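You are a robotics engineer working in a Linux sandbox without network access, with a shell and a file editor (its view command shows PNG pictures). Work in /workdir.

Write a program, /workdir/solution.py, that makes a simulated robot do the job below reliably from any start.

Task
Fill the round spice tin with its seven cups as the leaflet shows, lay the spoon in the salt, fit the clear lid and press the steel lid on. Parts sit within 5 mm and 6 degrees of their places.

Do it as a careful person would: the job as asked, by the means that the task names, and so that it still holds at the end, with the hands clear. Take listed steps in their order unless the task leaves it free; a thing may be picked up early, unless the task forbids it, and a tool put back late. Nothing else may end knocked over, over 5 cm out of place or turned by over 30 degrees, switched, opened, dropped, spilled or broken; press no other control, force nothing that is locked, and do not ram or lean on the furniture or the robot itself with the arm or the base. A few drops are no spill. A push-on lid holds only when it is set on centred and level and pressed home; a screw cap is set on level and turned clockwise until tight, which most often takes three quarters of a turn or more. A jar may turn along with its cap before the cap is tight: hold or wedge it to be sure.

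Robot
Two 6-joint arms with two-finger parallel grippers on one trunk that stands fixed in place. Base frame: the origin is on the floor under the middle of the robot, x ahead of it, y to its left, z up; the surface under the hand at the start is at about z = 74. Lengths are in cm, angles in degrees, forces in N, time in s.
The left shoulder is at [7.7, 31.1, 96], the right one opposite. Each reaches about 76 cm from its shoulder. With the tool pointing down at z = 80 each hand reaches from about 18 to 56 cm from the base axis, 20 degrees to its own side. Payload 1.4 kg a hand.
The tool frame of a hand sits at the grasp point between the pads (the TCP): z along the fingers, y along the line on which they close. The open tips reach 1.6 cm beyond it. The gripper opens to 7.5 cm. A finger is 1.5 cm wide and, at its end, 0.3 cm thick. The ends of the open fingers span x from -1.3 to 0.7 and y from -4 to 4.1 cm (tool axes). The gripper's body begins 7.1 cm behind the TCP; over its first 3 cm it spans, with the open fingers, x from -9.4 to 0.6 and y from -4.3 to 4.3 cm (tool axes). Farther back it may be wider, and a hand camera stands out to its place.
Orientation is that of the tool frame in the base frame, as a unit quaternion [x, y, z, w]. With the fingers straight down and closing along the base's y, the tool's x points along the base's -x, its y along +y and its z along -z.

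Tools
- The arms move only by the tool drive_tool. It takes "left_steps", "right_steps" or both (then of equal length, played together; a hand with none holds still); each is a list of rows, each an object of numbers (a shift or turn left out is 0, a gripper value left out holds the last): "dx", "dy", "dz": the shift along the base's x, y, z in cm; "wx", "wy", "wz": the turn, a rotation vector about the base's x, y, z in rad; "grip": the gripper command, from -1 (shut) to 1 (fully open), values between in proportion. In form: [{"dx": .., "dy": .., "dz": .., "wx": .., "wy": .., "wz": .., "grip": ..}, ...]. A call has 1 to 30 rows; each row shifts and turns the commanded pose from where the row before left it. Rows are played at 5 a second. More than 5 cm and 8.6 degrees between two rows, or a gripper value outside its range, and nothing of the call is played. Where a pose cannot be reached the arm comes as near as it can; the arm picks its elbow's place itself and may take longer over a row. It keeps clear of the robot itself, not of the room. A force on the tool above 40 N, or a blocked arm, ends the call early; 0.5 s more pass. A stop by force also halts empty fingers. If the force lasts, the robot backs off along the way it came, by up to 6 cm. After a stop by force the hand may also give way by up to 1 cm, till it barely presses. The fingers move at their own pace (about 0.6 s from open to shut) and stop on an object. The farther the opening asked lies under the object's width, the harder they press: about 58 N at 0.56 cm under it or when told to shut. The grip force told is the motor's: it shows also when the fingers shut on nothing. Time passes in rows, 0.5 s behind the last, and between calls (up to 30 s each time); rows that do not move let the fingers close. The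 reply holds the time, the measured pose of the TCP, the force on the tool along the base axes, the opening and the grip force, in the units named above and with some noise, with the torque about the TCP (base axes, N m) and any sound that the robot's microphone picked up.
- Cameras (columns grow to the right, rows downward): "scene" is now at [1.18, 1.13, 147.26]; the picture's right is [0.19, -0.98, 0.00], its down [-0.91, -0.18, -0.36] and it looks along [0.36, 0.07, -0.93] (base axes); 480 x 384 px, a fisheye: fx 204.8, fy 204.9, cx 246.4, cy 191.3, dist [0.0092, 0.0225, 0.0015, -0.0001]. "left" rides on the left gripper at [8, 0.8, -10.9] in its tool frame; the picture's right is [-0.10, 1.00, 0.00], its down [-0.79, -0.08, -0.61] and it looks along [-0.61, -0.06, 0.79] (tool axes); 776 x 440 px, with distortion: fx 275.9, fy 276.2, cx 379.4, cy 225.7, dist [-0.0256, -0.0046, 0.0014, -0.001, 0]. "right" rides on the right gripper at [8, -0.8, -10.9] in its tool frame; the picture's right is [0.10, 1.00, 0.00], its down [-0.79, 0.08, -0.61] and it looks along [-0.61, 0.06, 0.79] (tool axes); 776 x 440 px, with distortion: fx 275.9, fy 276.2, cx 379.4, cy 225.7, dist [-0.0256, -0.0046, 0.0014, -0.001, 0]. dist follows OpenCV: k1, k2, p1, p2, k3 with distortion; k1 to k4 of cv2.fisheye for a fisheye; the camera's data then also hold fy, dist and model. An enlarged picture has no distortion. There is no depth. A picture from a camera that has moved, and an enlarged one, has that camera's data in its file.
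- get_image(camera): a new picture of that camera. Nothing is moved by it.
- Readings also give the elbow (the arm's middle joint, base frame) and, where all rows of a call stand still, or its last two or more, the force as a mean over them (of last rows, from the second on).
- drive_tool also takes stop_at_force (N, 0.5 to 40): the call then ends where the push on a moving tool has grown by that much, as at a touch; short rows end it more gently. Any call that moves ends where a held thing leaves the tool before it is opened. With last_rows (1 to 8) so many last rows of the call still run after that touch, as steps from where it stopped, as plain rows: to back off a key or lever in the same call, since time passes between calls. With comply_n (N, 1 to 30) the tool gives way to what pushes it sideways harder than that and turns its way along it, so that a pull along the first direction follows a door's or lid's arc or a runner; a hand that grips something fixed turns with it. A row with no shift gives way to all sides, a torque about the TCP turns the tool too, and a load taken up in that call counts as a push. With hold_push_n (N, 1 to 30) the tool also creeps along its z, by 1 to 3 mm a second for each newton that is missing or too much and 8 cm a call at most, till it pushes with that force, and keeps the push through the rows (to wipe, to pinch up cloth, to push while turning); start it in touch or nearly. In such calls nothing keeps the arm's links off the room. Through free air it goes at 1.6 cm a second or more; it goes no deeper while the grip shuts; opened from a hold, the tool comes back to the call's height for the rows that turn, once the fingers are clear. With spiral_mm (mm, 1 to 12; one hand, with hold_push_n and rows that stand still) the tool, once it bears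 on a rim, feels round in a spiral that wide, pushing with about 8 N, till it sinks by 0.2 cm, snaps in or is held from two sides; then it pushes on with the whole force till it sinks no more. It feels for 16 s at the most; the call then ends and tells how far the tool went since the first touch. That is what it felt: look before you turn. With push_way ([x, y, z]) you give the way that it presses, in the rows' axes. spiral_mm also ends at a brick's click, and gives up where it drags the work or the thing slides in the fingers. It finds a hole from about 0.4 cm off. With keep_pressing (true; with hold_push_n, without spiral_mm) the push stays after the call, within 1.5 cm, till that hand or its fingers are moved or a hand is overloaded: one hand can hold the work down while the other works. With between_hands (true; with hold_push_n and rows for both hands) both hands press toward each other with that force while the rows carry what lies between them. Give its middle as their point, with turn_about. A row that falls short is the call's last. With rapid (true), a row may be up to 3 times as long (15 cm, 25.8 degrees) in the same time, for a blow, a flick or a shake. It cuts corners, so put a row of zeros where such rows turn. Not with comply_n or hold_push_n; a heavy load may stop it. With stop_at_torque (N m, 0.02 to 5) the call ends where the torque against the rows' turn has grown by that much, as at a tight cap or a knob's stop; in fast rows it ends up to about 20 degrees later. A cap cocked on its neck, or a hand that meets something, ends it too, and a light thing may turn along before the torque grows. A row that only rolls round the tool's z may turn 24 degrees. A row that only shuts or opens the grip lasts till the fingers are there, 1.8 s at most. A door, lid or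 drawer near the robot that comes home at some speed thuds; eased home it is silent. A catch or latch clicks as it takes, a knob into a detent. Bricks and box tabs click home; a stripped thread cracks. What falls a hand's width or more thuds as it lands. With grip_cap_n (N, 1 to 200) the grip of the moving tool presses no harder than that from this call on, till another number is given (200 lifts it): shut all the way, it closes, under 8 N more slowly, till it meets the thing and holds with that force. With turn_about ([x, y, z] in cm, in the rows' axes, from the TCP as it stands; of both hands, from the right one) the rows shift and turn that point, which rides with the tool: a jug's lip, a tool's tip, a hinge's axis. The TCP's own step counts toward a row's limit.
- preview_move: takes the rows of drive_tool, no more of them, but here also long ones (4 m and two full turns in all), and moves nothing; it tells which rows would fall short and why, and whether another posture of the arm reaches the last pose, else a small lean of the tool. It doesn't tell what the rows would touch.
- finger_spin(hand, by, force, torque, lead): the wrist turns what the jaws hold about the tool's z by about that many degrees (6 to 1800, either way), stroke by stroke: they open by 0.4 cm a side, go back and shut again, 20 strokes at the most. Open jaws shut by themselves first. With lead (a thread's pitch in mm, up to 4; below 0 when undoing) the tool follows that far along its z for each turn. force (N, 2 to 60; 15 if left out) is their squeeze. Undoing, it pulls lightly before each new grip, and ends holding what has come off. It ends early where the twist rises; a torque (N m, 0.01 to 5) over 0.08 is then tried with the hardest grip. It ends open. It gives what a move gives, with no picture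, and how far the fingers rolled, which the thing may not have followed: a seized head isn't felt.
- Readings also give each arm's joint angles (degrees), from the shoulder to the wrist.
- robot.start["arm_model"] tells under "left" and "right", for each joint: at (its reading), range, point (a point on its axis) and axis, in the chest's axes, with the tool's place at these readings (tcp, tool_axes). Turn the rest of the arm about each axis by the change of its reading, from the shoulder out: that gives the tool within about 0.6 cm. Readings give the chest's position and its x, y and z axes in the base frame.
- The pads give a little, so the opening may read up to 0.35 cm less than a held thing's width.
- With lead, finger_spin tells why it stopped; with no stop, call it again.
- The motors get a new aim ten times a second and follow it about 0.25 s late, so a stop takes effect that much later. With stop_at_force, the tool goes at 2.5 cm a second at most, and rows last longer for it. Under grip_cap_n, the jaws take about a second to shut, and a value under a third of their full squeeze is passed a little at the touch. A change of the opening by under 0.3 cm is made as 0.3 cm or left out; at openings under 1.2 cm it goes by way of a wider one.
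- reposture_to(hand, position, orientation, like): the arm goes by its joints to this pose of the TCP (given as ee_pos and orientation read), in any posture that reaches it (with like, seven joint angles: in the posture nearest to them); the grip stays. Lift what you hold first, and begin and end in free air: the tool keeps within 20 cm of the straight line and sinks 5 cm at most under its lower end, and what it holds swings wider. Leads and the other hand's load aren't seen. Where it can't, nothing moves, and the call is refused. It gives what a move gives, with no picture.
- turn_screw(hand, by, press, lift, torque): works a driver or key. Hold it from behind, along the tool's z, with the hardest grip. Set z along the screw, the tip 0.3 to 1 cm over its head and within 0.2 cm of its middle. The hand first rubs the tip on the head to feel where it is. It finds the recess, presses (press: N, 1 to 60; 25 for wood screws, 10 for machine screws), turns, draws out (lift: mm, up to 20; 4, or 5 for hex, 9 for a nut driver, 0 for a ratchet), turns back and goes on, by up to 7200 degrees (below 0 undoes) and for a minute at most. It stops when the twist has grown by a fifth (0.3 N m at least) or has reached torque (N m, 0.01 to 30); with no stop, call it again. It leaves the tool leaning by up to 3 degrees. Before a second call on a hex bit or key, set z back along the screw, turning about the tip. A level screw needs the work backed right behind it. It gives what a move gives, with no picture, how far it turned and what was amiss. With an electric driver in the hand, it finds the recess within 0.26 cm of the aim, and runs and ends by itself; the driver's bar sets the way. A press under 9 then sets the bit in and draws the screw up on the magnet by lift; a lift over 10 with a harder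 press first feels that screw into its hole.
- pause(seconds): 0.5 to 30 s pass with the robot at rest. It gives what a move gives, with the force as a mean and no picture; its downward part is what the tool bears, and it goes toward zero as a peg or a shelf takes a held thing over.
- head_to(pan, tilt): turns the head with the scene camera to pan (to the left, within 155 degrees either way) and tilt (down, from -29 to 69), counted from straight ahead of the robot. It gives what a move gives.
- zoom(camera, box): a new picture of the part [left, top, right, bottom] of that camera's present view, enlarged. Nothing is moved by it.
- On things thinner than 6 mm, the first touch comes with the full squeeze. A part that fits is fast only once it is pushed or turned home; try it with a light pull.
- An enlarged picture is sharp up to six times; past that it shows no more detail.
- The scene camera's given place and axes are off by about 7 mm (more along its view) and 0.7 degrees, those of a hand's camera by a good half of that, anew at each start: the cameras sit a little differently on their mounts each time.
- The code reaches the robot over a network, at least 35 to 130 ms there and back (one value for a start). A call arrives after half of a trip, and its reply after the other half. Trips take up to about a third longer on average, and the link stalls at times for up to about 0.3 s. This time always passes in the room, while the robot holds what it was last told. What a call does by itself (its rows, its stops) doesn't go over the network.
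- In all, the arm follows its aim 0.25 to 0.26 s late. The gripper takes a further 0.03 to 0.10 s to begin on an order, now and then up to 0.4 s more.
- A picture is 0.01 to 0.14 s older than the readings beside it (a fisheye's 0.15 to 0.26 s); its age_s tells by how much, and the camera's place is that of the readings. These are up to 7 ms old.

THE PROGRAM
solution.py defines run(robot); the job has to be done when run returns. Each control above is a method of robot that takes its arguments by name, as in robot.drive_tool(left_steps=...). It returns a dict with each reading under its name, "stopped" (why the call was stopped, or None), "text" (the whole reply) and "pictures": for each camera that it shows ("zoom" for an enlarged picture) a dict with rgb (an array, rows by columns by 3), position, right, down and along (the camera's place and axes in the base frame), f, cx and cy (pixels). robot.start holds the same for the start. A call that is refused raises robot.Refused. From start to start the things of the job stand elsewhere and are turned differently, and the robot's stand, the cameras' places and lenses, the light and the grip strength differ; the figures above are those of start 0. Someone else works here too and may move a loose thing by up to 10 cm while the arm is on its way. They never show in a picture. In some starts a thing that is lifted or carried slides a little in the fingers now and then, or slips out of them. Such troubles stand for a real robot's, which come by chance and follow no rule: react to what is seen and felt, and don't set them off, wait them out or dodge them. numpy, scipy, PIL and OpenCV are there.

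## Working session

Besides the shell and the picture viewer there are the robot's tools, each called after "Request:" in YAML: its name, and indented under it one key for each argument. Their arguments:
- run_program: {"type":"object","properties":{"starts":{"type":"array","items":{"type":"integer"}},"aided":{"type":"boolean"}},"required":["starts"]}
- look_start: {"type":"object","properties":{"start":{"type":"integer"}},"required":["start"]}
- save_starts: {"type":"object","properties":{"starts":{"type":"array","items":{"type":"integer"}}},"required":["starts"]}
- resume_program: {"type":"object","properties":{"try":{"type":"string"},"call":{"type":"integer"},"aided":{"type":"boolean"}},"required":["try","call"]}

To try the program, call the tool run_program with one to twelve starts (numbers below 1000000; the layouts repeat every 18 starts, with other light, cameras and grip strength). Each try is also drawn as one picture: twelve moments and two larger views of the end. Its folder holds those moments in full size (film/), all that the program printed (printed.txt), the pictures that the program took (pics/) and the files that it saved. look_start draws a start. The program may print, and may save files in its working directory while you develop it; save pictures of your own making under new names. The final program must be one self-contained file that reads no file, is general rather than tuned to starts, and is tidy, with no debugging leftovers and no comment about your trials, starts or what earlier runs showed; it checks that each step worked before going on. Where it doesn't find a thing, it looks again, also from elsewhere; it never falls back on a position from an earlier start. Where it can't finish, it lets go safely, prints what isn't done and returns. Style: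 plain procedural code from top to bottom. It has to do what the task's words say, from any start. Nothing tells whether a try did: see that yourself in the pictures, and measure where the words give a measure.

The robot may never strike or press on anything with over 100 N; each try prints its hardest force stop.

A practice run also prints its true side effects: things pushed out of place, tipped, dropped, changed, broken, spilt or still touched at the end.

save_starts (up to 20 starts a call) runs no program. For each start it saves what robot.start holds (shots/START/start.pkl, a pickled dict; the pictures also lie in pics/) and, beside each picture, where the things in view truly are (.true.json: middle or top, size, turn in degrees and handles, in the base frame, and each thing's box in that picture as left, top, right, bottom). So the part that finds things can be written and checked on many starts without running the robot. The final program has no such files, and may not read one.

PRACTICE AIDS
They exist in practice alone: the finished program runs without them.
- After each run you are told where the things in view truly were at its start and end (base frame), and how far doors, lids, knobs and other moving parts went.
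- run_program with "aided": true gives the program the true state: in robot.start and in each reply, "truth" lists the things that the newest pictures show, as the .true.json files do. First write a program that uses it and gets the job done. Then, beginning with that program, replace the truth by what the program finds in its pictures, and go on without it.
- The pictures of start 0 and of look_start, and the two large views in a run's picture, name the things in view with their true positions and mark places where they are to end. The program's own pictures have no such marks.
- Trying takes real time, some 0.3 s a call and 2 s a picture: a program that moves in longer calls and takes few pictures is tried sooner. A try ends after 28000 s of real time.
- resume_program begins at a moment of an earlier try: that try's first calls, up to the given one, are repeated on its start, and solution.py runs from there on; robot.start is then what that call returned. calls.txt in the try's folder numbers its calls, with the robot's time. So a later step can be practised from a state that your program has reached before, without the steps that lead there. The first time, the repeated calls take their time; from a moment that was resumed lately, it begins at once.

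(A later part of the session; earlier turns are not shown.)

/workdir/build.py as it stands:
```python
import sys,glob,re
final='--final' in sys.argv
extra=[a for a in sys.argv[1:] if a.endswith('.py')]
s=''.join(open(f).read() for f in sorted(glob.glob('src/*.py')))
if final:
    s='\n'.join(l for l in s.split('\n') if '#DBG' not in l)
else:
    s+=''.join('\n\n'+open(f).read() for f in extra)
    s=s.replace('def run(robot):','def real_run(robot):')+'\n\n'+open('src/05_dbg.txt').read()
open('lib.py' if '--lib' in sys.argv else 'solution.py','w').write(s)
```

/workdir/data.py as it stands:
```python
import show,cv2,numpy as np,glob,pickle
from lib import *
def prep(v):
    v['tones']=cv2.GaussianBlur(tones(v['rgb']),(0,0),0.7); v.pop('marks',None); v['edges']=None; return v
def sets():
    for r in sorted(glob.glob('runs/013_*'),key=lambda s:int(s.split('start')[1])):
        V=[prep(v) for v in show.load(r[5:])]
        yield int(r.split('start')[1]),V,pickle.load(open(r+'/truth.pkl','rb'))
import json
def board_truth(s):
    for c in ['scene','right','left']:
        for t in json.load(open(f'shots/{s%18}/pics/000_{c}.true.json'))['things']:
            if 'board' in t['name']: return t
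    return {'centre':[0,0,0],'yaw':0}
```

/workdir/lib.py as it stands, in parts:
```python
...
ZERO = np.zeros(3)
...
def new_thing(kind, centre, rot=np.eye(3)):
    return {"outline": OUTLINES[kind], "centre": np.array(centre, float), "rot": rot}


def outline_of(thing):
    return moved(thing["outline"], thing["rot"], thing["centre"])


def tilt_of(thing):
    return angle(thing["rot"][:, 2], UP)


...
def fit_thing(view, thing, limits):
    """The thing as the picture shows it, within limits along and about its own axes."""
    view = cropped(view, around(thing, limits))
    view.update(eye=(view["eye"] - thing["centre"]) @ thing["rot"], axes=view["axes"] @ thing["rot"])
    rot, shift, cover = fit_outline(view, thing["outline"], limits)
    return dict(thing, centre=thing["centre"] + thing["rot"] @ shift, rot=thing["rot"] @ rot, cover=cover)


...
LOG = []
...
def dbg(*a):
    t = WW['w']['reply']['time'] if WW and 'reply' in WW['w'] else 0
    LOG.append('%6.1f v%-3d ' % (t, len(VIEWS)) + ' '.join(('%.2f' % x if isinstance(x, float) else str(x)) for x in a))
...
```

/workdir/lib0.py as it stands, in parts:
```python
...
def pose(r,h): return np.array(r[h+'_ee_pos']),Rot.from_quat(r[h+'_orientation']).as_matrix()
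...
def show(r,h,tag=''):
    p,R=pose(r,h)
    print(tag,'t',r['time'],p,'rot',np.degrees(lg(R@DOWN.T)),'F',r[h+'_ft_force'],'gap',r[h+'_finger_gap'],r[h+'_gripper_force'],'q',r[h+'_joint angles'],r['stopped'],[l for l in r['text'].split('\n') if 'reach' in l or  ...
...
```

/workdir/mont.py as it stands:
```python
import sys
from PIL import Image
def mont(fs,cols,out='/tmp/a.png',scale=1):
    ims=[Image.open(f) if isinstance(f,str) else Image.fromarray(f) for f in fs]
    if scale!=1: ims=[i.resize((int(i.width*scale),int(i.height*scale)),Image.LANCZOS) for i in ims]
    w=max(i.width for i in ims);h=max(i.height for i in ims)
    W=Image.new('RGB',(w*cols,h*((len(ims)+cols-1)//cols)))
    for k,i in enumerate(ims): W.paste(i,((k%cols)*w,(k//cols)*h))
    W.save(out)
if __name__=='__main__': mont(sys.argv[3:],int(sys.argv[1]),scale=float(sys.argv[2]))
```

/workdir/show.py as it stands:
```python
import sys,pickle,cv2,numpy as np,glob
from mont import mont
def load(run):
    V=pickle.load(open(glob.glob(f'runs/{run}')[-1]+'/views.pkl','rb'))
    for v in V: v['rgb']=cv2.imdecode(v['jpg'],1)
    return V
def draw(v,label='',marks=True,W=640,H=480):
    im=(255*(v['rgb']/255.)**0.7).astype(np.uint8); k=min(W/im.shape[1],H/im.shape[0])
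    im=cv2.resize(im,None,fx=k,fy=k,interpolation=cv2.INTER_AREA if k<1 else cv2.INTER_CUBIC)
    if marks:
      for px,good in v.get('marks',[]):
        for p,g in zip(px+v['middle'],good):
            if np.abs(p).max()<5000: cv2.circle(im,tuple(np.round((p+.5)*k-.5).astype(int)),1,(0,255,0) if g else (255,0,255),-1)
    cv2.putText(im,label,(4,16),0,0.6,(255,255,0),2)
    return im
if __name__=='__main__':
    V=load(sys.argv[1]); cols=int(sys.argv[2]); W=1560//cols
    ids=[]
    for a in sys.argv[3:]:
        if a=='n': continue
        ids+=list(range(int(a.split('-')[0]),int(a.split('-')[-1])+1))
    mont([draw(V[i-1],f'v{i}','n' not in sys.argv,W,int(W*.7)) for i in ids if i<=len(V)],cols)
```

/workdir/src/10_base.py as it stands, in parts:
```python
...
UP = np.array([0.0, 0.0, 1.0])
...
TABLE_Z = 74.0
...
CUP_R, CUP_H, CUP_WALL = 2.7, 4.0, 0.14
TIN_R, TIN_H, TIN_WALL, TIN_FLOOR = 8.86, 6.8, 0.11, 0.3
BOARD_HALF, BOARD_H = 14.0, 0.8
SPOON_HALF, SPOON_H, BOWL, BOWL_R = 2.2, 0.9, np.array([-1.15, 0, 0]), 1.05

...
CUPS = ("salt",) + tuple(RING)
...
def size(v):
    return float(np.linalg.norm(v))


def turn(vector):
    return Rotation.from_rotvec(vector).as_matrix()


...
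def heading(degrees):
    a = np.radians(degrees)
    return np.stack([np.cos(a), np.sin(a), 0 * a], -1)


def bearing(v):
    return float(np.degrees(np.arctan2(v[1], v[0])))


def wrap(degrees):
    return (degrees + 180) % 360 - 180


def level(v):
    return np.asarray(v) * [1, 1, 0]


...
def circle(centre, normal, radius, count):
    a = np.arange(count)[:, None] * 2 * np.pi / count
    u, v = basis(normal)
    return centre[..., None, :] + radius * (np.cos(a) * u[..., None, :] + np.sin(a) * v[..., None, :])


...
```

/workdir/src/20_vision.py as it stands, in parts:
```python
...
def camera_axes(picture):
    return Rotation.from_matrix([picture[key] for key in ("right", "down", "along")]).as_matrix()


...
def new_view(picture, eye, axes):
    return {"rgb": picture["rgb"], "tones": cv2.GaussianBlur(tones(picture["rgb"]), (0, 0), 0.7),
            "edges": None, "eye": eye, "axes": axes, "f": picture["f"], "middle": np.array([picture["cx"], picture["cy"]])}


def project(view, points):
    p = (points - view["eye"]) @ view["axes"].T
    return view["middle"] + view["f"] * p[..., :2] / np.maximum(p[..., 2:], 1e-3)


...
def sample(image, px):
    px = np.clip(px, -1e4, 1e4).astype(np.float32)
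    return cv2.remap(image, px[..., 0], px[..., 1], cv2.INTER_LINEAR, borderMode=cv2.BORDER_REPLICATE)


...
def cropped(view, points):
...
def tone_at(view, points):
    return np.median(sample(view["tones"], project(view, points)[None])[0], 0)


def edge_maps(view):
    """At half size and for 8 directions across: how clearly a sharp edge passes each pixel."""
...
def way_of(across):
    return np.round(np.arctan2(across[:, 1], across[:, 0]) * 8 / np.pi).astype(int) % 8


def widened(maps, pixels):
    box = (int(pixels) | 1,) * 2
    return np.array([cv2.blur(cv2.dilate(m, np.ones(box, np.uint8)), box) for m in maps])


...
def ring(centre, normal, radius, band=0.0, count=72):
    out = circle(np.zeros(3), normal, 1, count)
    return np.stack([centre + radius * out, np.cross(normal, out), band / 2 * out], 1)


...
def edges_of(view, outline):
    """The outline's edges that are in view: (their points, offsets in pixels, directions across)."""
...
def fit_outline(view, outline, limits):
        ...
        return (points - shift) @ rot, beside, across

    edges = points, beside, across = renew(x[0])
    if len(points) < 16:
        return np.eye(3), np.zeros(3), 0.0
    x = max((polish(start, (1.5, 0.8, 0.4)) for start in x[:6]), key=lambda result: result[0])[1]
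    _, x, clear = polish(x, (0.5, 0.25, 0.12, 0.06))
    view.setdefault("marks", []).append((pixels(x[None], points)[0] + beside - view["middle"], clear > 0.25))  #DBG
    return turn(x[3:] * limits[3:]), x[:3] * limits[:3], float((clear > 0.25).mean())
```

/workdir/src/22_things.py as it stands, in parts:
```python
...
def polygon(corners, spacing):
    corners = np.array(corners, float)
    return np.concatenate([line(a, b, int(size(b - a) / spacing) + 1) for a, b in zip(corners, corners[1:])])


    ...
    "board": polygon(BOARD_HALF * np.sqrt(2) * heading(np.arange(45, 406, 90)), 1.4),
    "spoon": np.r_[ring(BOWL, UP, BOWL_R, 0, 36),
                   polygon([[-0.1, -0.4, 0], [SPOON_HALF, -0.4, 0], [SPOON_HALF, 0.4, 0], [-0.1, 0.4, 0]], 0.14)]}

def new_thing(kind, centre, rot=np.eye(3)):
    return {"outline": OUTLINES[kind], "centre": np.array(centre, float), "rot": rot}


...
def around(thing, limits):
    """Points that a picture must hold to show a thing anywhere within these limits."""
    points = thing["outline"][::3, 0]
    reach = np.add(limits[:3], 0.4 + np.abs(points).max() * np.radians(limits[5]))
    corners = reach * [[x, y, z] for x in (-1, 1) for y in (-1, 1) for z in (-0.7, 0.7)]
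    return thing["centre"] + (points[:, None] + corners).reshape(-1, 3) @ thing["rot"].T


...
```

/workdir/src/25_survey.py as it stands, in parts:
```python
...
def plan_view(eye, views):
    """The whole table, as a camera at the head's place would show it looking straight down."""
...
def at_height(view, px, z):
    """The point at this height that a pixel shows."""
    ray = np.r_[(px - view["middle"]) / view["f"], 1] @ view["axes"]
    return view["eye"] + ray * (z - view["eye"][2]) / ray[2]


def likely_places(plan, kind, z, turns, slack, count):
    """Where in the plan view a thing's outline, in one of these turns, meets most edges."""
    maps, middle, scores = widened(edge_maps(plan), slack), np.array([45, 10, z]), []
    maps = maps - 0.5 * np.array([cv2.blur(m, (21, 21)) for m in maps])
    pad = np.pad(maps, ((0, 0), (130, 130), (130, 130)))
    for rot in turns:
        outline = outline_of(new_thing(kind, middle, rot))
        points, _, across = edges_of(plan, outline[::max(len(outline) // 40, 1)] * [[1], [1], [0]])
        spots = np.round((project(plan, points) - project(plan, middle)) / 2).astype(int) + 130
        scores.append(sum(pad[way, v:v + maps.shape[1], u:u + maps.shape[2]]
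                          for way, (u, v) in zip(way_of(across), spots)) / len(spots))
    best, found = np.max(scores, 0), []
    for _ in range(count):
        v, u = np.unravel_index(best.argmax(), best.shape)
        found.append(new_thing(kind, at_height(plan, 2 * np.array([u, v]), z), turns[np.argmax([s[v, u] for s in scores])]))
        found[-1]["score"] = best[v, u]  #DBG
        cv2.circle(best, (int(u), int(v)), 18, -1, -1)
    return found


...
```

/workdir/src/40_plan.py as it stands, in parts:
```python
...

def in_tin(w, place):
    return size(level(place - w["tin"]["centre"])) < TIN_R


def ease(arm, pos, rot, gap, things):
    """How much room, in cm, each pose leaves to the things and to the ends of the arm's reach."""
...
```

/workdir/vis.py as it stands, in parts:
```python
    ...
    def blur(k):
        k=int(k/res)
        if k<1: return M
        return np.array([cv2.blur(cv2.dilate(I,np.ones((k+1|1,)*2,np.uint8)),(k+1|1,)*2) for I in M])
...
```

```bash
cd /workdir; python3 - <<'E'
s=open('/workdir/src/25_survey.py').read()
i=s.index('def likely_places')
s=s[:i]+'''def peaks(score, count, apart):
    """The pixels where a map is highest, one from each hill."""
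    score, found = score.copy(), []
    for _ in range(count):
        found.append(np.unravel_index(score.argmax(), score.shape)[::-1])
        cv2.circle(score, [int(v) for v in found[-1]], apart, -9, -1)
    return np.array(found)


def likely_places(plan, kind, z, count, yaws=(0,)):
    """Where in the plan view a thing's outline, in one of these headings, meets most edges."""
    maps, middle, scores = widened(edge_maps(plan), 3), np.array([45, 10, z]), []
    maps = maps - 0.5 * np.array([cv2.blur(m, (21, 21)) for m in maps])
    pad = np.pad(maps, ((0, 0), (130, 130), (130, 130)))
    for yaw in yaws:
        outline = outline_of(new_thing(kind, middle, spin(yaw)))
        points, _, across = edges_of(plan, outline[::max(len(outline) // 40, 1)] * [[1], [1], [0]])
        spots = np.round((project(plan, points) - project(plan, middle)) / 2).astype(int) + 130
        scores.append(sum(pad[way, v:v + maps.shape[1], u:u + maps.shape[2]]
                          for way, (u, v) in zip(way_of(across), spots)))
    return [new_thing(kind, at_height(plan, 2 * np.array([u, v]), z), spin(yaws[np.argmax([s[v, u] for s in scores])]))
            for u, v in peaks(np.max(scores, 0), count, 18)]


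def slid_to(view, thing, z):
    """The thing, moved along the line of sight to this height."""
    return dict(thing, centre=at_height(view, project(view, thing["centre"]), z))


def tone_round(view, thing, radii):
    return tone_at(view, np.concatenate([circle(thing["centre"], thing["rot"][:, 2], r, 24) for r in radii]))


def on_wood(view, thing, radii):
    return tone_round(view, thing, radii)[1] < -0.22


def best_fit(view, guesses, limits, least):
    best = max((fit_thing(view, guess, limits) for guess in guesses), key=lambda t: t["cover"], default=None)
    return best if best and best["cover"] > least else None


def apart(a, b):
    return size(level(a - b))


def in_tin(w, place):
    return apart(place, w["tin"]["centre"]) < TIN_R


def beyond_board(w, places):
    """How far places lie outside the board's edge; below 0 they are on it."""
    return np.abs((places - w["board"]["centre"]) @ w["board"]["rot"][:, :2]).max(-1) - BOARD_HALF


def ground_at(w, place):
    return TABLE_Z + BOARD_H * (beyond_board(w, place) < 0)


def find_tin(w, plan):
    """Find the tin and the board; the tin's known height also tells how high the camera is."""
    guesses = [guess for guess in likely_places(plan, "tin", TABLE_Z + TIN_H, 3)
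               if "tin" not in w or apart(guess["centre"], w["tin"]["centre"]) < 13]
    tin = best_fit(plan, guesses, (1, 1, 2.5, 0, 0, 0), 0.45)
    if not tin:
        return False
    w["head_error"] = (tin["centre"][2] - TABLE_Z - TIN_H) * UP
    plan["eye"] = plan["eye"] - w["head_error"]
    w["tin"] = dict(tin, centre=tin["centre"] - w["head_error"])
    guesses = [guess for guess in likely_places(plan, "board", TABLE_Z + BOARD_H, 3, range(-45, 45, 3))
               if on_wood(plan, guess, (4, 8, 12))]
    board = best_fit(plan, guesses[:1], (1, 1, 1, 0, 0, 3), 0.3)
    if board:
        w["board"] = slid_to(plan, board, TABLE_Z + BOARD_H)
    return bool(board)


def find_cups(w, plan):
    """Find the seven cups by their rims and tell them apart by the colours of their spices."""
    cups = [fit_thing(plan, guess, (0.7, 0.7, 1.2, 22, 22, 0)) for guess in likely_places(plan, "cup", 78.4, 16)
            if in_tin(w, guess["centre"]) or on_wood(plan, guess, (3.5, 4.2))]
    seen = np.array([tone_round(plan, cup, (0.6, 1.2, 1.7)) for cup in cups]).reshape(-1, 3)
    doubt, cast = np.array([max(0.6 - cup["cover"], 0) for cup in cups]), ZERO
    for _ in range(3):
        errors = seen - np.array([SPICE_TONES[name] for name in CUPS])[:, None]
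        costs = np.linalg.norm((errors - cast) * [0.4, 1, 1.5], axis=-1) + doubt + 0.02 * np.arange(len(cups))
        names, chosen = linear_sum_assignment(costs)
        cast = np.median(errors[names, chosen], 0)
    dbg("cups", costs[names, chosen], chosen, np.array([cups[k]["cover"] for k in chosen]), cast)  #DBG
    w["cups"] = {}
    for name, k in zip(names, chosen):
        cup = cups[k]
        if costs[name, k] > 0.65:
            continue
        if in_tin(w, cup["centre"]):
            cup = slid_to(plan, cup, TABLE_Z + TIN_FLOOR + CUP_H)
            if tilt_of(cup) < 9:
                cup = fit_thing(plan, new_thing("cup", cup["centre"]), (0.4, 0.4, 0, 0, 0, 0))
        elif tilt_of(cup) > 7:
            cup = slid_to(plan, cup, TABLE_Z + BOARD_H / 2 + CUP_H)
        else:
            cup = slid_to(plan, new_thing("cup", cup["centre"]), ground_at(w, cup["centre"]) + CUP_H)
        w["cups"][CUPS[name]] = cup
    return len(w["cups"]) == len(CUPS)


def find_spoon(w, plan):
    """Find the spoon: its bowl is a small grey patch on wood, and its outline gives its pose."""
    blue = cv2.GaussianBlur(plan["tones"][..., 1], (0, 0), 3)
    patches = cv2.GaussianBlur(cv2.morphologyEx(blue, cv2.MORPH_TOPHAT, np.ones((29, 29), np.uint8)), (0, 0), 4)
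    bowls = [new_thing("spoon", at_height(plan, px, TABLE_Z + 1.3)) for px in peaks(patches, 60, 22)]
    bowls = [bowl for bowl in bowls if beyond_board(w, bowl["centre"]) < 14 and on_wood(plan, bowl, (1.8, 2.4))
             and apart(bowl["centre"], w["tin"]["centre"]) > TIN_R + 1
             and all(apart(bowl["centre"], cup["centre"]) > CUP_R + 2 for cup in w["cups"].values())]
    dbg("bowls", [(b["centre"], round(float(sample(patches, project(plan, b["centre"])[None, None])[0, 0]), 2)) for b in bowls[:4]])  #DBG
    for bowl in bowls[:3]:
        guesses = [new_thing("spoon", bowl["centre"] - spin(yaw) @ BOWL, spin(yaw) @ turn([roll, 0, 0]))
                   for yaw in range(0, 360, 30) for roll in (-0.7, 0, 0.7)]
        spoon = best_fit(plan, guesses, (0.7, 0.7, 0.4, 25, 25, 18), 0.7)
        if spoon:
            w["spoon"] = spoon
            return True
    return False


def find_lid(w, plan, kind):
    """Find a lid that lies outside the tin."""
    guesses = [guess for guess in likely_places(plan, kind, TABLE_Z + 0.5 + LIDS[kind]["top"], 4)
               if apart(guess["centre"], w["tin"]["centre"]) > 2 * TIN_R - 2]
    guesses = [guess for guess in guesses if has_knob(plan, guess, kind)]
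    w[kind] = best_fit(plan, guesses, (1, 1, 1.5, 4, 4, 0), 0.5)
    return bool(w[kind])


def has_knob(view, lid, kind):
    knob = dict(lid, centre=lid["centre"] + 0.6 * LIDS[kind]["knob"] * UP)
    return tone_round(view, knob, (0.3, 0.6))[0] < tone_round(view, knob, (2.5, 3.5))[0] - 0.2
'''
open('/workdir/src/25_survey.py','w').write(s)
s=open('/workdir/src/10_base.py').read()
s=s.replace("SPOON_HALF, SPOON_H,",'''LIDS = {"clear lid": {"top": 0.4, "knob": 1.7}, "steel lid": {"top": 1.2, "knob": 1.9}}
SPICE_TONES = {"salt": (4.9, -0.02, -0.04), "fennel": (4.11, -0.48, -0.5), "chilli": (3.66, -1.23, 0.52),
               "turmeric": (4.11, -1.69, -0.66), "cumin": (3.68, -0.57, -0.05),
               "coriander": (4.34, -0.5, -0.16), "mustard": (3.34, -0.05, 0.01)}
SPOON_HALF, SPOON_H,''')
s=s.replace('''def bearing(v):''','''def spin(degrees):
    return turn(np.radians(degrees) * UP)


def bearing(v):''')
open('/workdir/src/10_base.py','w').write(s)
s=open('/workdir/src/40_plan.py').read()
s=s.replace('''def in_tin(w, place):
    return size(level(place - w["tin"]["centre"])) < TIN_R


''','')
open('/workdir/src/40_plan.py','w').write(s)
E
cat >> data.py <<'E'
def old_sets():
    for s in (0,2,6,7,9,12,13):
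        st,D=pickle.load(open(f'runs/008_start{s}/data.pkl','rb'))
        T=D['truth']; T={t['name']:t for t in T} if isinstance(T,list) else T
        yield s,[new_view(p,p['position'],camera_axes(p)) for p in D['tiles']],T
def all_sets():
    for s,V,T in sets(): yield s,V[:8],T
    yield from old_sets()
E
python3 build.py --lib; cat > t8.py <<'E'
from data import *
import time,lib
for s,V,T in all_sets():
    t=time.time(); lib.LOG.clear()
    plan=plan_view(V[0]['eye'],V); w={}
    ok=[find_tin(w,plan),find_cups(w,plan),find_lid(w,plan,'clear lid'),find_lid(w,plan,'steel lid')]
    t1=time.time(); ok.append(find_spoon(w,plan))
    off=w['tin']['centre']-np.array(T['round spice tin']['centre'])-3.4*UP
    e=[size(c['centre']-2*c['rot'][:,2]-off-T[n+' cup']['centre']) for n,c in w['cups'].items()]
    o=[s,np.array(ok,int),'%.1f %.1f'%(t1-t,time.time()-t1),'board %.2f'%w['board']['cover'],'cups %.2f'%max(e)]
    for k,n in (('clear lid','clear inner lid'),('steel lid','spice tin lid')):
        if w[k]: o+=[k[0],'%.2f %.1f z%.1f'%(w[k]['cover'],apart(w[k]['centre']-off,np.array(T[n]['centre'])),w[k]['centre'][2])]
    if 'spoon' in w:
        p=w['spoon']; t=T['little spice spoon']
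        o+=['spoon %.2f'%p['cover'],p['centre']-.45*p['rot'][:,2]-off-t['centre'],'yaw %d tilt %d/%d'%(wrap(bearing(p['rot'][:,0])-t['yaw']),tilt_of(p),t['tilt'])]
    print(*o)
    if not all(ok) or s<3: print('\n'.join(lib.LOG))
E
python3 t8.py
```

```text
1 [1 1 1 1 1] 3.0 2.5 board 0.70 cups 0.59 c 0.98 0.5 z74.4 s 0.86 0.8 z74.8 spoon 0.97 [ 0.74 -0.17 -0.48] yaw 5 tilt 55/0
   0.0 v0   cups [0.06 0.09 0.06 0.2  0.03 0.15 0.02] [3 4 2 5 1 6 0] [0.73 0.89 0.66 0.88 0.73 0.84 0.58] [ 0.    0.04 -0.01]
   0.0 v0   bowls [(array([40.81,  6.55, 75.3 ]), 0.48), (array([40.26,  4.56, 75.3 ]), 0.34), (array([27.66, 25.32, 75.3 ]), 0.18), (array([25.67, 25.23, 75.3 ]), 0.16)]
3 [1 1 1 1 1] 2.9 2.5 board 0.81 cups 0.48 c 1.00 0.2 z75.3 s 0.86 0.3 z75.6 spoon 0.99 [ 0.27  0.25 -0.36] yaw 2 tilt 45/0
4 [1 1 1 1 1] 2.8 2.4 board 0.82 cups 0.61 c 1.00 0.1 z74.9 s 0.83 0.3 z75.4 spoon 0.93 [-0.2  -0.03 -0.14] yaw -1 tilt 10/14
5 [1 1 1 1 1] 3.0 2.5 board 0.74 cups 0.37 c 0.93 0.3 z73.9 s 0.74 0.8 z74.5 spoon 0.99 [ 0.5  -0.01 -0.58] yaw 0 tilt 10/0
10 [1 1 1 1 1] 2.8 2.5 board 0.77 cups 0.53 c 1.00 0.3 z74.5 s 0.91 0.4 z75.1 spoon 0.88 [-0.15 -0.1  -0.37] yaw 10 tilt 29/15
11 [1 1 1 1 1] 2.8 2.6 board 0.76 cups 0.97 c 0.98 0.5 z74.4 s 0.82 0.3 z74.8 spoon 0.99 [ 0.61  0.25 -0.39] yaw 0 tilt 21/0
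14 [1 1 1 1 1] 2.8 2.4 board 0.71 cups 0.42 c 1.00 0.5 z74.1 s 0.93 0.6 z74.6 spoon 1.00 [-0.26 -0.06  0.38] yaw 3 tilt 9/0
15 [1 1 1 1 1] 2.8 2.5 board 0.74 cups 0.61 c 0.93 0.8 z75.2 s 0.83 0.3 z75.3 spoon 0.99 [-0.    0.38  0.06] yaw 4 tilt 2/13
16 [1 1 1 1 1] 2.8 2.5 board 0.88 cups 0.75 c 1.00 0.0 z74.6 s 0.87 0.2 z75.2 spoon 0.99 [ 0.08  0.22 -0.41] yaw 0 tilt 1/0
17 [1 1 1 1 1] 3.0 2.6 board 0.83 cups 0.44 c 1.00 0.3 z74.7 s 0.89 0.3 z75.1 spoon 0.97 [-0.74  2.87 -0.23] yaw -141 tilt 69/0
20 [1 1 1 1 1] 3.1 2.6 board 0.76 cups 0.24 c 1.00 0.1 z74.4 s 0.80 0.5 z74.9 spoon 0.89 [-0.15 -0.03  0.38] yaw 0 tilt 66/59
24 [1 1 1 1 1] 2.9 2.5 board 0.88 cups 0.24 c 0.98 0.1 z74.9 s 0.62 0.4 z75.3 spoon 0.93 [-0.46  0.42  0.49] yaw 4 tilt 34/55
0 [1 1 1 1 1] 2.8 2.4 board 0.80 cups 0.45 c 1.00 0.2 z75.0 s 0.83 0.6 z75.1 spoon 0.96 [ 0.11 -0.18 -0.54] yaw -2 tilt 18/0
   0.0 v0   cups [0.11 0.1  0.04 0.18 0.03 0.14 0.11] [5 3 0 2 1 6 4] [0.78 0.95 0.73 0.72 0.85 0.79 0.85] [ 0.09 -0.01 -0.  ]
   0.0 v0   bowls [(array([29.37,  3.01, 75.3 ]), 0.49), (array([27.65,  4.1 , 75.3 ]), 0.34)]
2 [1 1 1 1 1] 2.9 2.5 board 0.75 cups 0.35 c 1.00 0.4 z74.2 s 0.80 0.9 z74.7 spoon 0.89 [ 2.47 -0.67  0.53] yaw -156 tilt 76/59
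   0.0 v0   cups [0.09 0.12 0.11 0.19 0.05 0.13 0.06] [4 5 0 3 1 6 2] [0.94 0.9  0.51 0.84 0.93 0.8  0.62] [ 0.07 -0.09 -0.  ]
   0.0 v0   bowls [(array([41.09, 11.48, 75.3 ]), 0.41), (array([28.46, 36.57, 75.3 ]), 0.2), (array([24.64, 30.3 , 75.3 ]), 0.15), (array([39.18, 12.57, 75.3 ]), 0.14)]
6 [1 1 1 1 1] 2.7 2.4 board 0.88 cups 0.67 c 0.96 0.2 z75.3 s 0.63 0.4 z75.5 spoon 0.86 [-0.73  0.21  0.76] yaw -3 tilt 47/55
7 [1 1 1 1 1] 2.7 2.3 board 0.81 cups 0.17 c 1.00 0.2 z75.1 s 0.68 0.3 z75.5 spoon 0.95 [ 0.17  0.05 -0.46] yaw 0 tilt 1/0
9 [1 1 1 1 1] 2.6 2.2 board 0.81 cups 0.34 c 1.00 0.3 z75.1 s 0.89 0.2 z75.3 spoon 0.99 [-0.25  0.34 -0.02] yaw 0 tilt 20/31
12 [1 1 1 1 1] 2.6 2.3 board 0.86 cups 0.44 c 0.98 0.1 z75.2 s 0.86 0.4 z75.5 spoon 0.95 [-0.34 -0.19  0.26] yaw -1 tilt 12/0
13 [1 1 1 1 1] 2.9 2.3 board 0.86 cups 0.67 c 1.00 0.1 z75.6 s 0.81 0.4 z75.6 spoon 0.91 [-0.29 -0.14  0.15] yaw 2 tilt 20/12
```

```bash
cd /workdir; python3 - <<'E'
s=open('/workdir/src/25_survey.py').read()
i=s.index('def find_spoon'); j=s.index('def find_lid')
s=s[:i]+'''def grey_patches(view, place, count):
    """Points at the height of a place where the picture has grey patches the size of the spoon's bowl."""
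    scale = view["f"] / ((place - view["eye"]) @ view["axes"][2])
    blue = cv2.GaussianBlur(view["tones"][..., 1], (0, 0), 0.25 * scale)
    patches = cv2.morphologyEx(blue, cv2.MORPH_TOPHAT, np.ones((int(2.6 * scale) | 1,) * 2, np.uint8))
    patches = cv2.GaussianBlur(patches, (0, 0), 0.35 * scale)
    return [at_height(view, px, place[2]) for px in peaks(patches, count, int(1.5 * scale))]


def fit_spoon(view, bowls, yaws, depth):
    """The spoon with its bowl at one of these places, by its outline and by the grey within its bowl."""
    spoons = [fit_thing(view, new_thing("spoon", bowl, spin(yaw) @ turn([roll, 0, 0])), (0.6, 0.6, depth, 24, 18, 18))
              for bowl in bowls for yaw in yaws for roll in (-0.7, 0, 0.7)]
    for spoon in spoons:
        out = heading(np.linspace(45, 315, 24)) @ spoon["rot"].T
        inside, outside = sample(view["tones"], project(view, spoon["centre"] + [0.8 * out, 1.35 * out]))[..., 1]
        spoon["cover"] = 0.7 * spoon["cover"] + 0.3 * np.clip((inside - outside) / 0.3, 0, 1).mean()
    best = max(spoons, key=lambda spoon: spoon["cover"], default=None)
    return best if best and best["cover"] > 0.55 else None


def find_spoon(w, plan):
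    """Find the spoon on or near the board."""
    bowls = [bowl for bowl in grey_patches(plan, w["board"]["centre"] + 0.5 * UP, 90)
             if beyond_board(w, bowl) < 14 and apart(bowl, w["tin"]["centre"]) > TIN_R + 1
             and on_wood(plan, new_thing("spoon", bowl), (1.8, 2.4))
             and all(apart(bowl, cup["centre"]) > CUP_R + 2 for cup in w["cups"].values())]
    w["spoon"] = fit_spoon(plan, bowls[:3], range(0, 360, 30), 0.1)
    return bool(w["spoon"])


'''+s[j:]
open('/workdir/src/25_survey.py','w').write(s)
s=open('/workdir/src/10_base.py').read()
s=s.replace("SPOON_HALF, SPOON_H, BOWL, BOWL_R = 2.2, 0.9, np.array([-1.15, 0, 0]), 1.05","BOWL_R, HANDLE_END, HANDLE_HALF, SPOON_H = 1.05, 3.35, 0.4, 0.9")
open('/workdir/src/10_base.py','w').write(s)
s=open('/workdir/src/22_things.py').read()
i=s.index('    "spoon": np.r_'); j=s.index('def new_thing')
s=s[:i]+'''    "spoon": np.r_[ring(ZERO, UP, BOWL_R, 0, 36), polygon(
        [[BOWL_R, -HANDLE_HALF, 0], [HANDLE_END, -HANDLE_HALF, 0],
         [HANDLE_END, HANDLE_HALF, 0], [BOWL_R, HANDLE_HALF, 0]], 0.14)]}


'''+s[j:]
open('/workdir/src/22_things.py','w').write(s)
s=open('/workdir/src/20_vision.py').read()
s=s.replace("float((clear > 0.25).mean())","float(np.minimum(2 * clear, 1).mean())")
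open('/workdir/src/20_vision.py','w').write(s)
E
python3 build.py --lib; cat > t9.py <<'E'
from data import *
from mont import mont
import time,lib
def rep(p,t,off=0):
    if not p: return 'NONE'
    R=p['rot']
    return '%.2f %s yaw %d tilt %d/%d roll %d'%(p['cover'],p['centre']+R@[1.15,0,-.45]-off-t['centre'],wrap(bearing(R[:,0])-t['yaw']),tilt_of(p),t['tilt'],np.degrees(np.arcsin(R[2,1])))
def overlay(v,p,label):
    v=cropped(v,around(p,(1,1,1,0,0,0))); v['marks']=[(project(v,outline_of(p)[:,0])-v['middle'],np.ones(99,bool))]
    return show.draw(v,label,True,260,220)
ims=[]
for s,V,T in all_sets():
    plan=plan_view(V[0]['eye'],V); w={}
    find_tin(w,plan); w['cups']={n:new_thing('cup',np.array(T[n+' cup']['centre'])+2*UP) for n in CUPS}; find_spoon(w,plan)
    off=w['tin']['centre']-np.array(T['round spice tin']['centre'])-3.4*UP
    print(s,rep(w['spoon'],T['little spice spoon'],off)); ims.append(overlay(plan,w['spoon'],str(s)))
for s in (0,2,6,7,9,12,13):
    st,D=pickle.load(open(f'runs/008_start{s}/data.pkl','rb'))
    t=[t for t in D['truth'] if 'spoon' in t['name']][0] if isinstance(D['truth'],list) else D['truth']['little spice spoon']
    for h,n,r,z,fz in D['hand']:
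        if 'spoon' not in n: continue
        v=new_view(z,z['position'],camera_axes(z)); b=np.array(t['centre'])-1.15*heading(t['yaw'])+.4*UP
        t0=time.time()
        p=fit_spoon(v,[q for q in grey_patches(v,b,6) if apart(q,b)<3][:2],[t['yaw']],1.5)
        print(s,'hand along %d'%wrap(bearing(b-v['eye'])-t['yaw']),rep(p,t),'%.1f'%(time.time()-t0))
        if p: ims.append(overlay(v,p,str(s)))
mont(ims,6)
E
python3 t9.py
```

```text
1 0.99 [ 0.71 -0.16 -0.42] yaw 5 tilt 55/0 roll 53
3 0.99 [ 0.24  0.26 -0.26] yaw 2 tilt 46/0 roll 46
4 0.94 [-0.14 -0.01 -0.26] yaw -1 tilt 8/14 roll -4
5 0.99 [ 0.28 -0.07 -0.26] yaw 0 tilt 11/0 roll -11
10 0.91 [-0.4   0.02  0.11] yaw 6 tilt 13/15 roll -2
11 0.98 [ 0.54  0.27 -0.34] yaw 0 tilt 14/0 roll 14
14 0.97 [-0.29 -0.08  0.4 ] yaw 4 tilt 11/0 roll -9
15 0.99 [0.2  0.48 0.37] yaw 2 tilt 46/13 roll 45
16 0.99 [ 0.04  0.19 -0.33] yaw 0 tilt 3/0 roll 2
17 0.97 [ 0.19  0.23 -0.47] yaw 1 tilt 5/0 roll -1
20 0.92 [-0.12 -0.04  0.28] yaw 0 tilt 64/59 roll -63
24 0.75 [-0.28 -0.31  0.05] yaw 8 tilt 48/55 roll -48
0 0.96 [ 0.12 -0.17 -0.56] yaw -1 tilt 18/0 roll 18
2 0.81 [-0.09 -0.43  0.01] yaw 10 tilt 65/59 roll -64
6 0.76 [-0.57 -0.17  0.05] yaw 9 tilt 48/55 roll -48
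7 0.97 [ 0.14  0.05 -0.43] yaw 1 tilt 2/0 roll 0
9 0.98 [-0.39  0.3   0.22] yaw 0 tilt 19/31 roll 12
12 0.96 [-0.16 -0.24  0.25] yaw 2 tilt 23/0 roll 22
13 0.94 [-0.42 -0.13  0.5 ] yaw 3 tilt 26/12 roll -18
0 hand along 177 0.95 [-0.77 -0.66  0.83] yaw 0 tilt 5/0 roll 2 0.6
0 hand along 102 0.87 [-0.15 -0.93  1.23] yaw 1 tilt 55/0 roll 55 0.6
2 hand along 169 0.91 [ 0.2  -1.36 -0.33] yaw -1 tilt 56/59 roll -54 0.4
2 hand along 95 0.83 [-0.54 -1.17  0.2 ] yaw 2 tilt 55/59 roll -54 0.7
6 hand along -39 0.79 [0.47 0.15 0.47] yaw 2 tilt 56/55 roll 56 0.6
6 hand along -105 0.83 [ 0.07 -1.05 -0.45] yaw 0 tilt 54/55 roll 54 0.6
7 hand along 100 0.90 [-0.32 -0.4   0.65] yaw -4 tilt 0/0 roll 0 0.7
7 hand along 15 0.89 [ 0.   -0.54  0.34] yaw -3 tilt 5/0 roll -5 0.7
9 hand along -90 0.91 [0.21 0.29 0.13] yaw -1 tilt 43/31 roll -41 0.7
9 hand along -164 0.95 [-0.03 -0.48 -0.17] yaw -1 tilt 29/31 roll -26 0.7
12 hand along 165 0.97 [-0.5  -1.28  0.72] yaw 3 tilt 2/0 roll 2 0.7
12 hand along 91 0.89 [-0.77 -1.01  0.48] yaw 2 tilt 4/0 roll -2 0.6
13 hand along -81 0.96 [-0.44 -1.92  0.16] yaw 0 tilt 11/12 roll -5 0.6
13 hand along -159 0.97 [-0.82 -1.73 -0.19] yaw 0 tilt 9/12 roll -4 0.7
```

View /tmp/a.png

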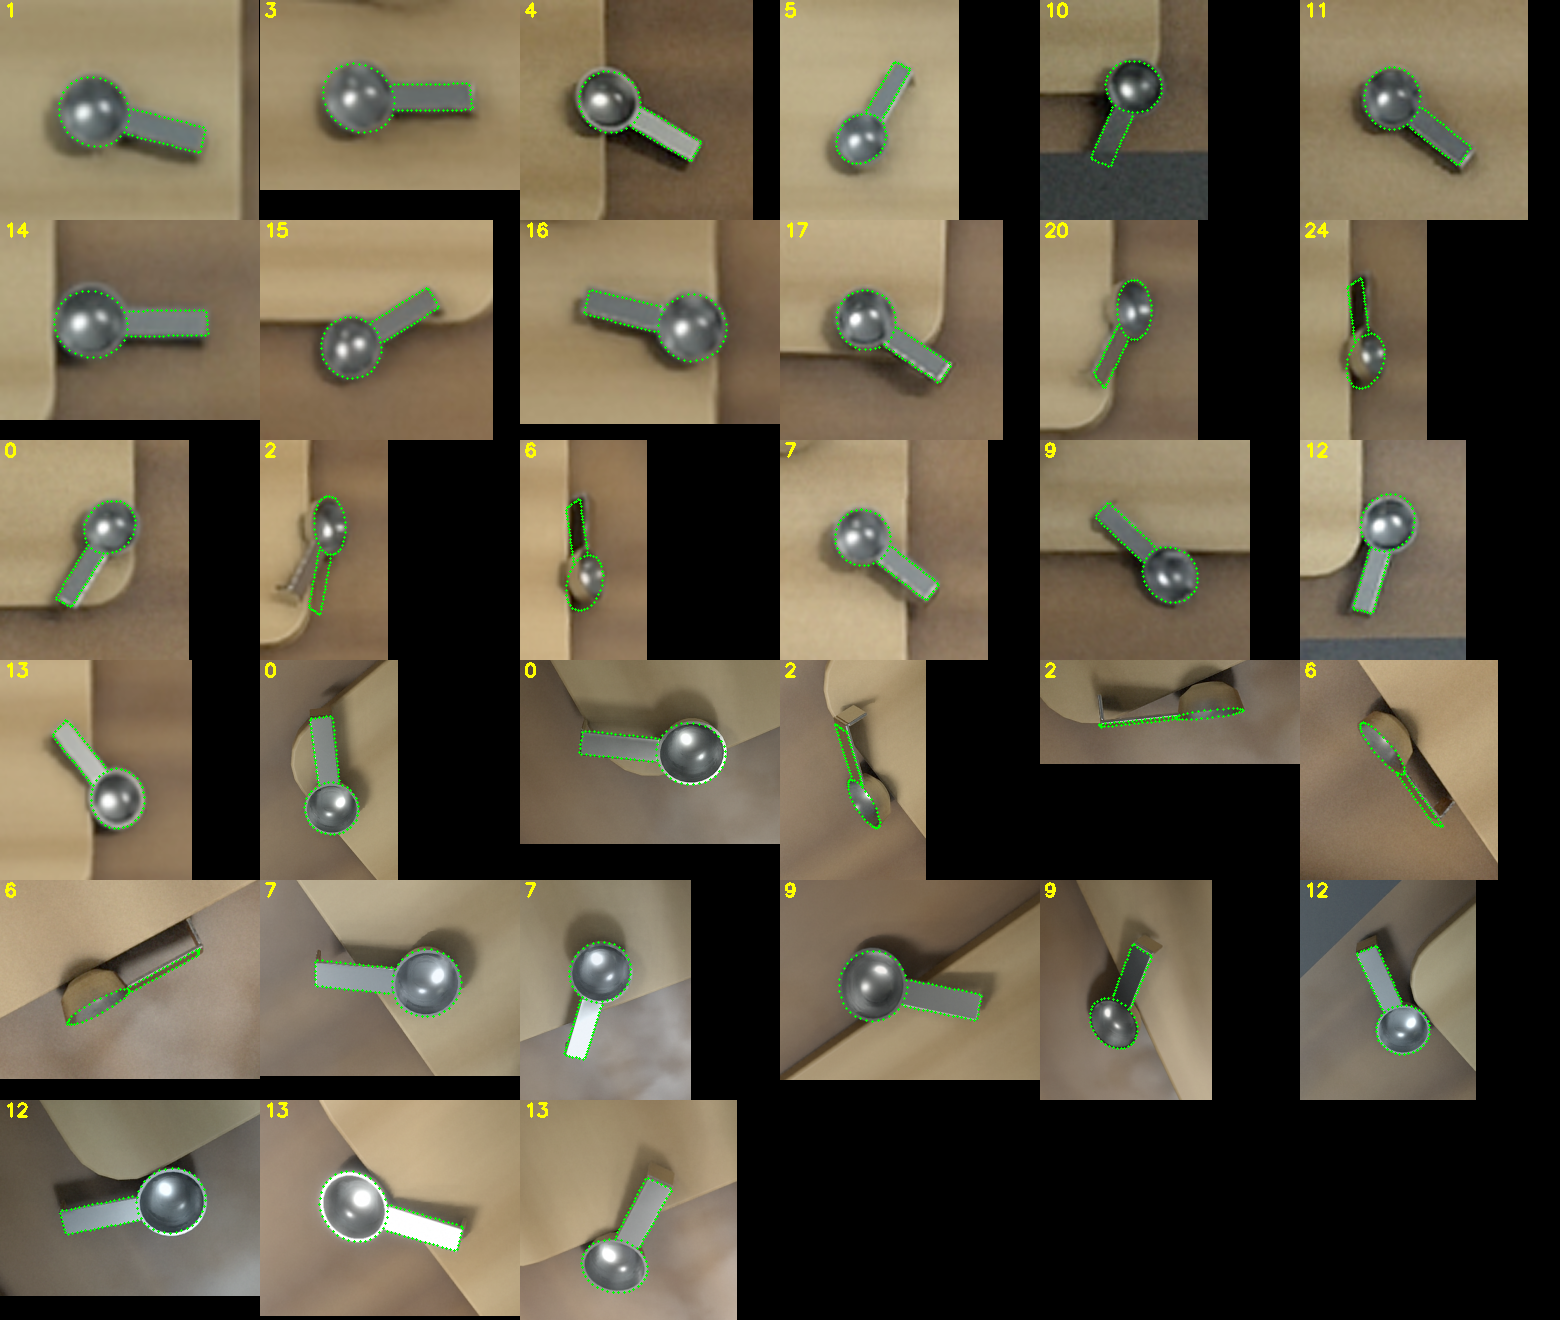

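```bash
cd /workdir; cat > t10.py <<'E'
from data import *
from mont import mont
ims=[]
def enh(v):
    t=v['tones'][...,0]; d=t-cv2.GaussianBlur(t,(0,0),6)
    return cv2.cvtColor(np.clip(128+d*1500,0,255).astype(np.uint8),cv2.COLOR_GRAY2RGB)
for s,V,T in sets():
    if s in (1,14): ims+=[cv2.resize(V[9]['rgb'],(520,520)),cv2.resize(enh(V[9]),(520,520))]
st,D=pickle.load(open(f'runs/008_start7/data.pkl','rb'))
for h,n,r,z,fz in D['hand']:
    if n=='round spice tin':
        v=new_view(z,z['position'],camera_axes(z)); ims+=[v['rgb'],enh(v)]
mont(ims,2)
E
python3 t10.py
```

```text
(no output)
```

View /tmp/a.png

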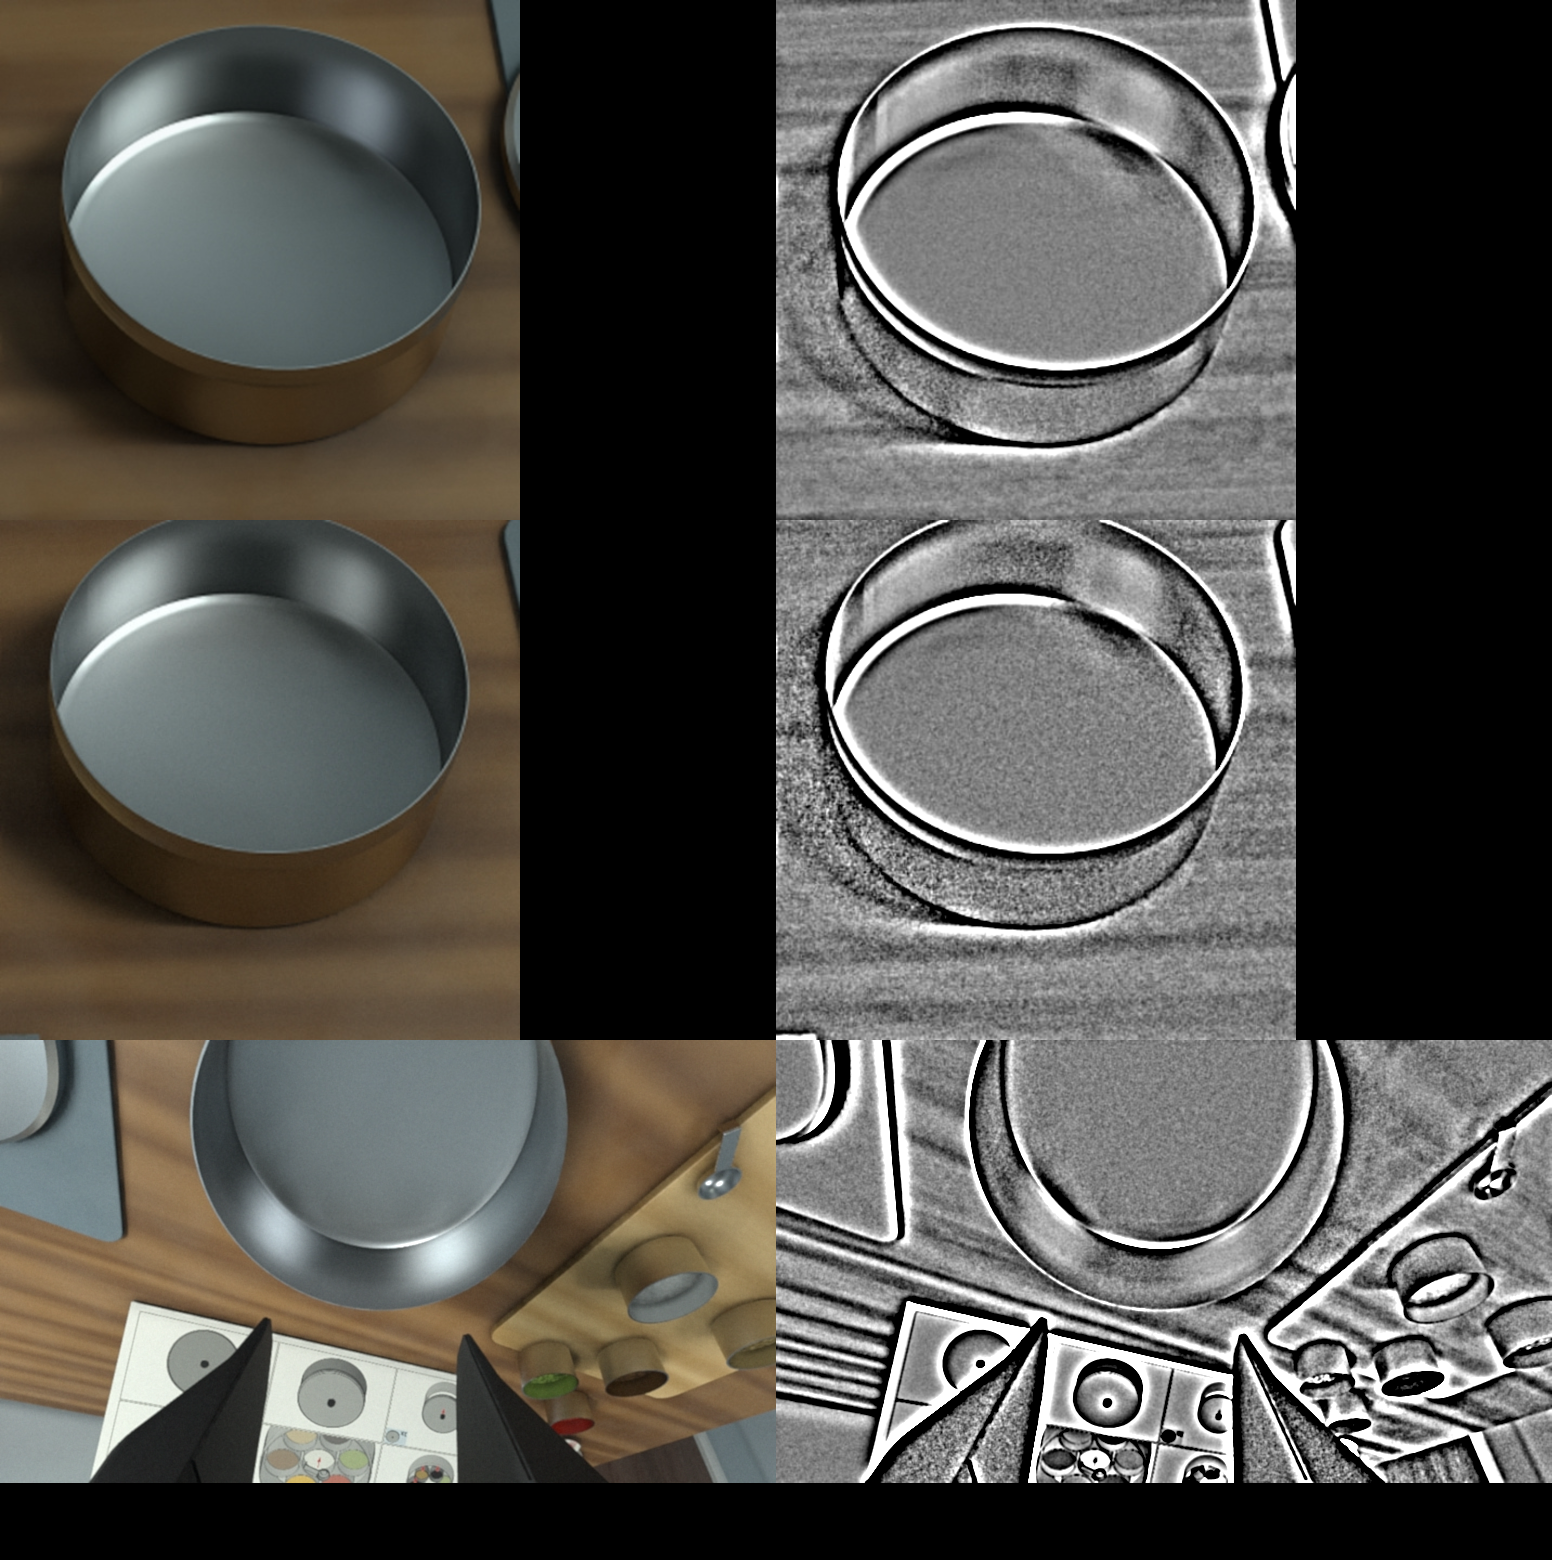

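```bash
cd /workdir; cat old/p1.py; python3 - <<'E'
import pickle
d=pickle.load(open('/workdir/shots/0/start.pkl','rb')); print(d['arm_model']['left']['range'])
E
```

```text
exec(open('src/10_base.py').read())
import pickle,json,time
np.set_printoptions(precision=2,suppress=True,linewidth=200)
def hand_points(gap):
    pts=[]
    for back in (0,0.4,0.8,1.2,1.8,2.4,3,3.5,4,4.6,5.5,7,8.7):
        for x in np.linspace(EDGE_X,EDGE_X-END_WIDTH-WIDENS*back,4 if back<3 else 7):
            for s in (-1,1):
                pts.append([x,s*(gap/2+min(END_THICK+THICKENS*back,0.8)),END_Z-back])
    pts+=[[x,y,z] for x in (-9.4,-6,-3,0.6) for y in (-4.3,0,4.3) for z in (-7.1,-10)]
    pts+=[[8.7+x,y,-11.8+z] for x in (-1.4,0,1.4) for y in (-2,0,2) for z in (-1.4,0,1.4)]
    return np.array(pts)
def clearance(P,obst):
    best=np.full(P.shape[0],9.)
    for c,r0,r1,m in obst:
        d=np.hypot(P[...,0]-c[0],P[...,1]-c[1]); side=np.maximum(d-r1,r0-d); up=P[...,2]-c[2]
        dist=np.where((side>0)&(up>0),np.hypot(side,up),np.maximum(side,up))
        best=np.minimum(best,dist.min(1)-m)
    return best
YAWS=np.arange(-180,180,5.); PITCH=np.arange(0,55,5.); ES=(0.15,0.35,0.55,0.75,0.95)
def table(arms,c,n,obst,gap,depth=0.9):
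    out={}; pts=hand_points(gap)
    for h in HANDS:
        for p in PITCH:
            for e in ES:
                R=swing(UP,n)@tool_turn(YAWS,p); down=np.array([np.sin(np.radians(p)),0,np.cos(np.radians(p))])
                G=np.array([EDGE_X-e,0,END_Z])-depth*down
                pos=c-R@G
                room=np.minimum(inverse(arms[h],pos,R)[1],inverse(arms[h],pos+5*UP,R)[1]+3)
                ok=room>0; s=np.full(len(YAWS),-9.); cl=s.copy()
                if ok.any():
                    cl[ok]=clearance(pos[ok,None]+pts@R[ok].transpose(0,2,1),obst)
                    s=np.minimum(cl,(room-8)/30)
                k=s.argmax(); out[h,p,e]=(s[k],YAWS[k],cl[k],room[k])
    return out
if __name__=='__main__':
  for st in range(18):
    T={}
    for c in ['scene','right','left']:
        for t in json.load(open(f'shots/{st}/pics/000_{c}.true.json'))['things']: T[t['name']]=t
    d=pickle.load(open(f'shots/{st}/start.pkl','rb'))
    arms={h:read_arm(d['arm_model'][h],np.array(d['chest position'])) for h in HANDS}
    tin=np.array(T['round spice tin']['centre'])+[0,0,3.4]
    cups={n:np.array(T[n+' cup']['centre'])+[0,0,2] for n in CUPS}; inn=set(); line=f'{st} {tin[:2]}'
    for n in CUPS:
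        tg=tin+[0,0,-2.65]+(RING_R*heading(RING[n]) if n in RING else 0)
        ob=[(tin,8.72,8.9,0.1)]+[(c,-1,2.7,0 if m in inn else 0.6) for m,c in cups.items() if m!=n]
        pl=table(arms,tg,UP,ob,6.0); ob[0]=(tin,8.72,8.9,0.8)
        pk=table(arms,cups[n],UP,ob,7.5)
        a=max(pl,key=lambda k:pl[k][0]); b=max(pk,key=lambda k:pk[k][0]); dd=max(pl,key=lambda k:min(pl[k][0],pk[k][0]))
        line+=f' | {n[:3]} pk{pk[b][0]:.1f} pl{pl[a][0]:.2f}({a[0][0]}{a[1]:.0f},{pl[a][1]:.0f}) d{min(pl[dd][0],pk[dd][0]):.2f}'
        cups[n]=tg; inn.add(n)
    print(line)
[[-148.0, 173.0], [-88.0, 118.0], [0.0, 0.0], [2.0, 175.0], [-88.0, 88.0], [2.0, 178.0], [-118.0, 118.0]]
```

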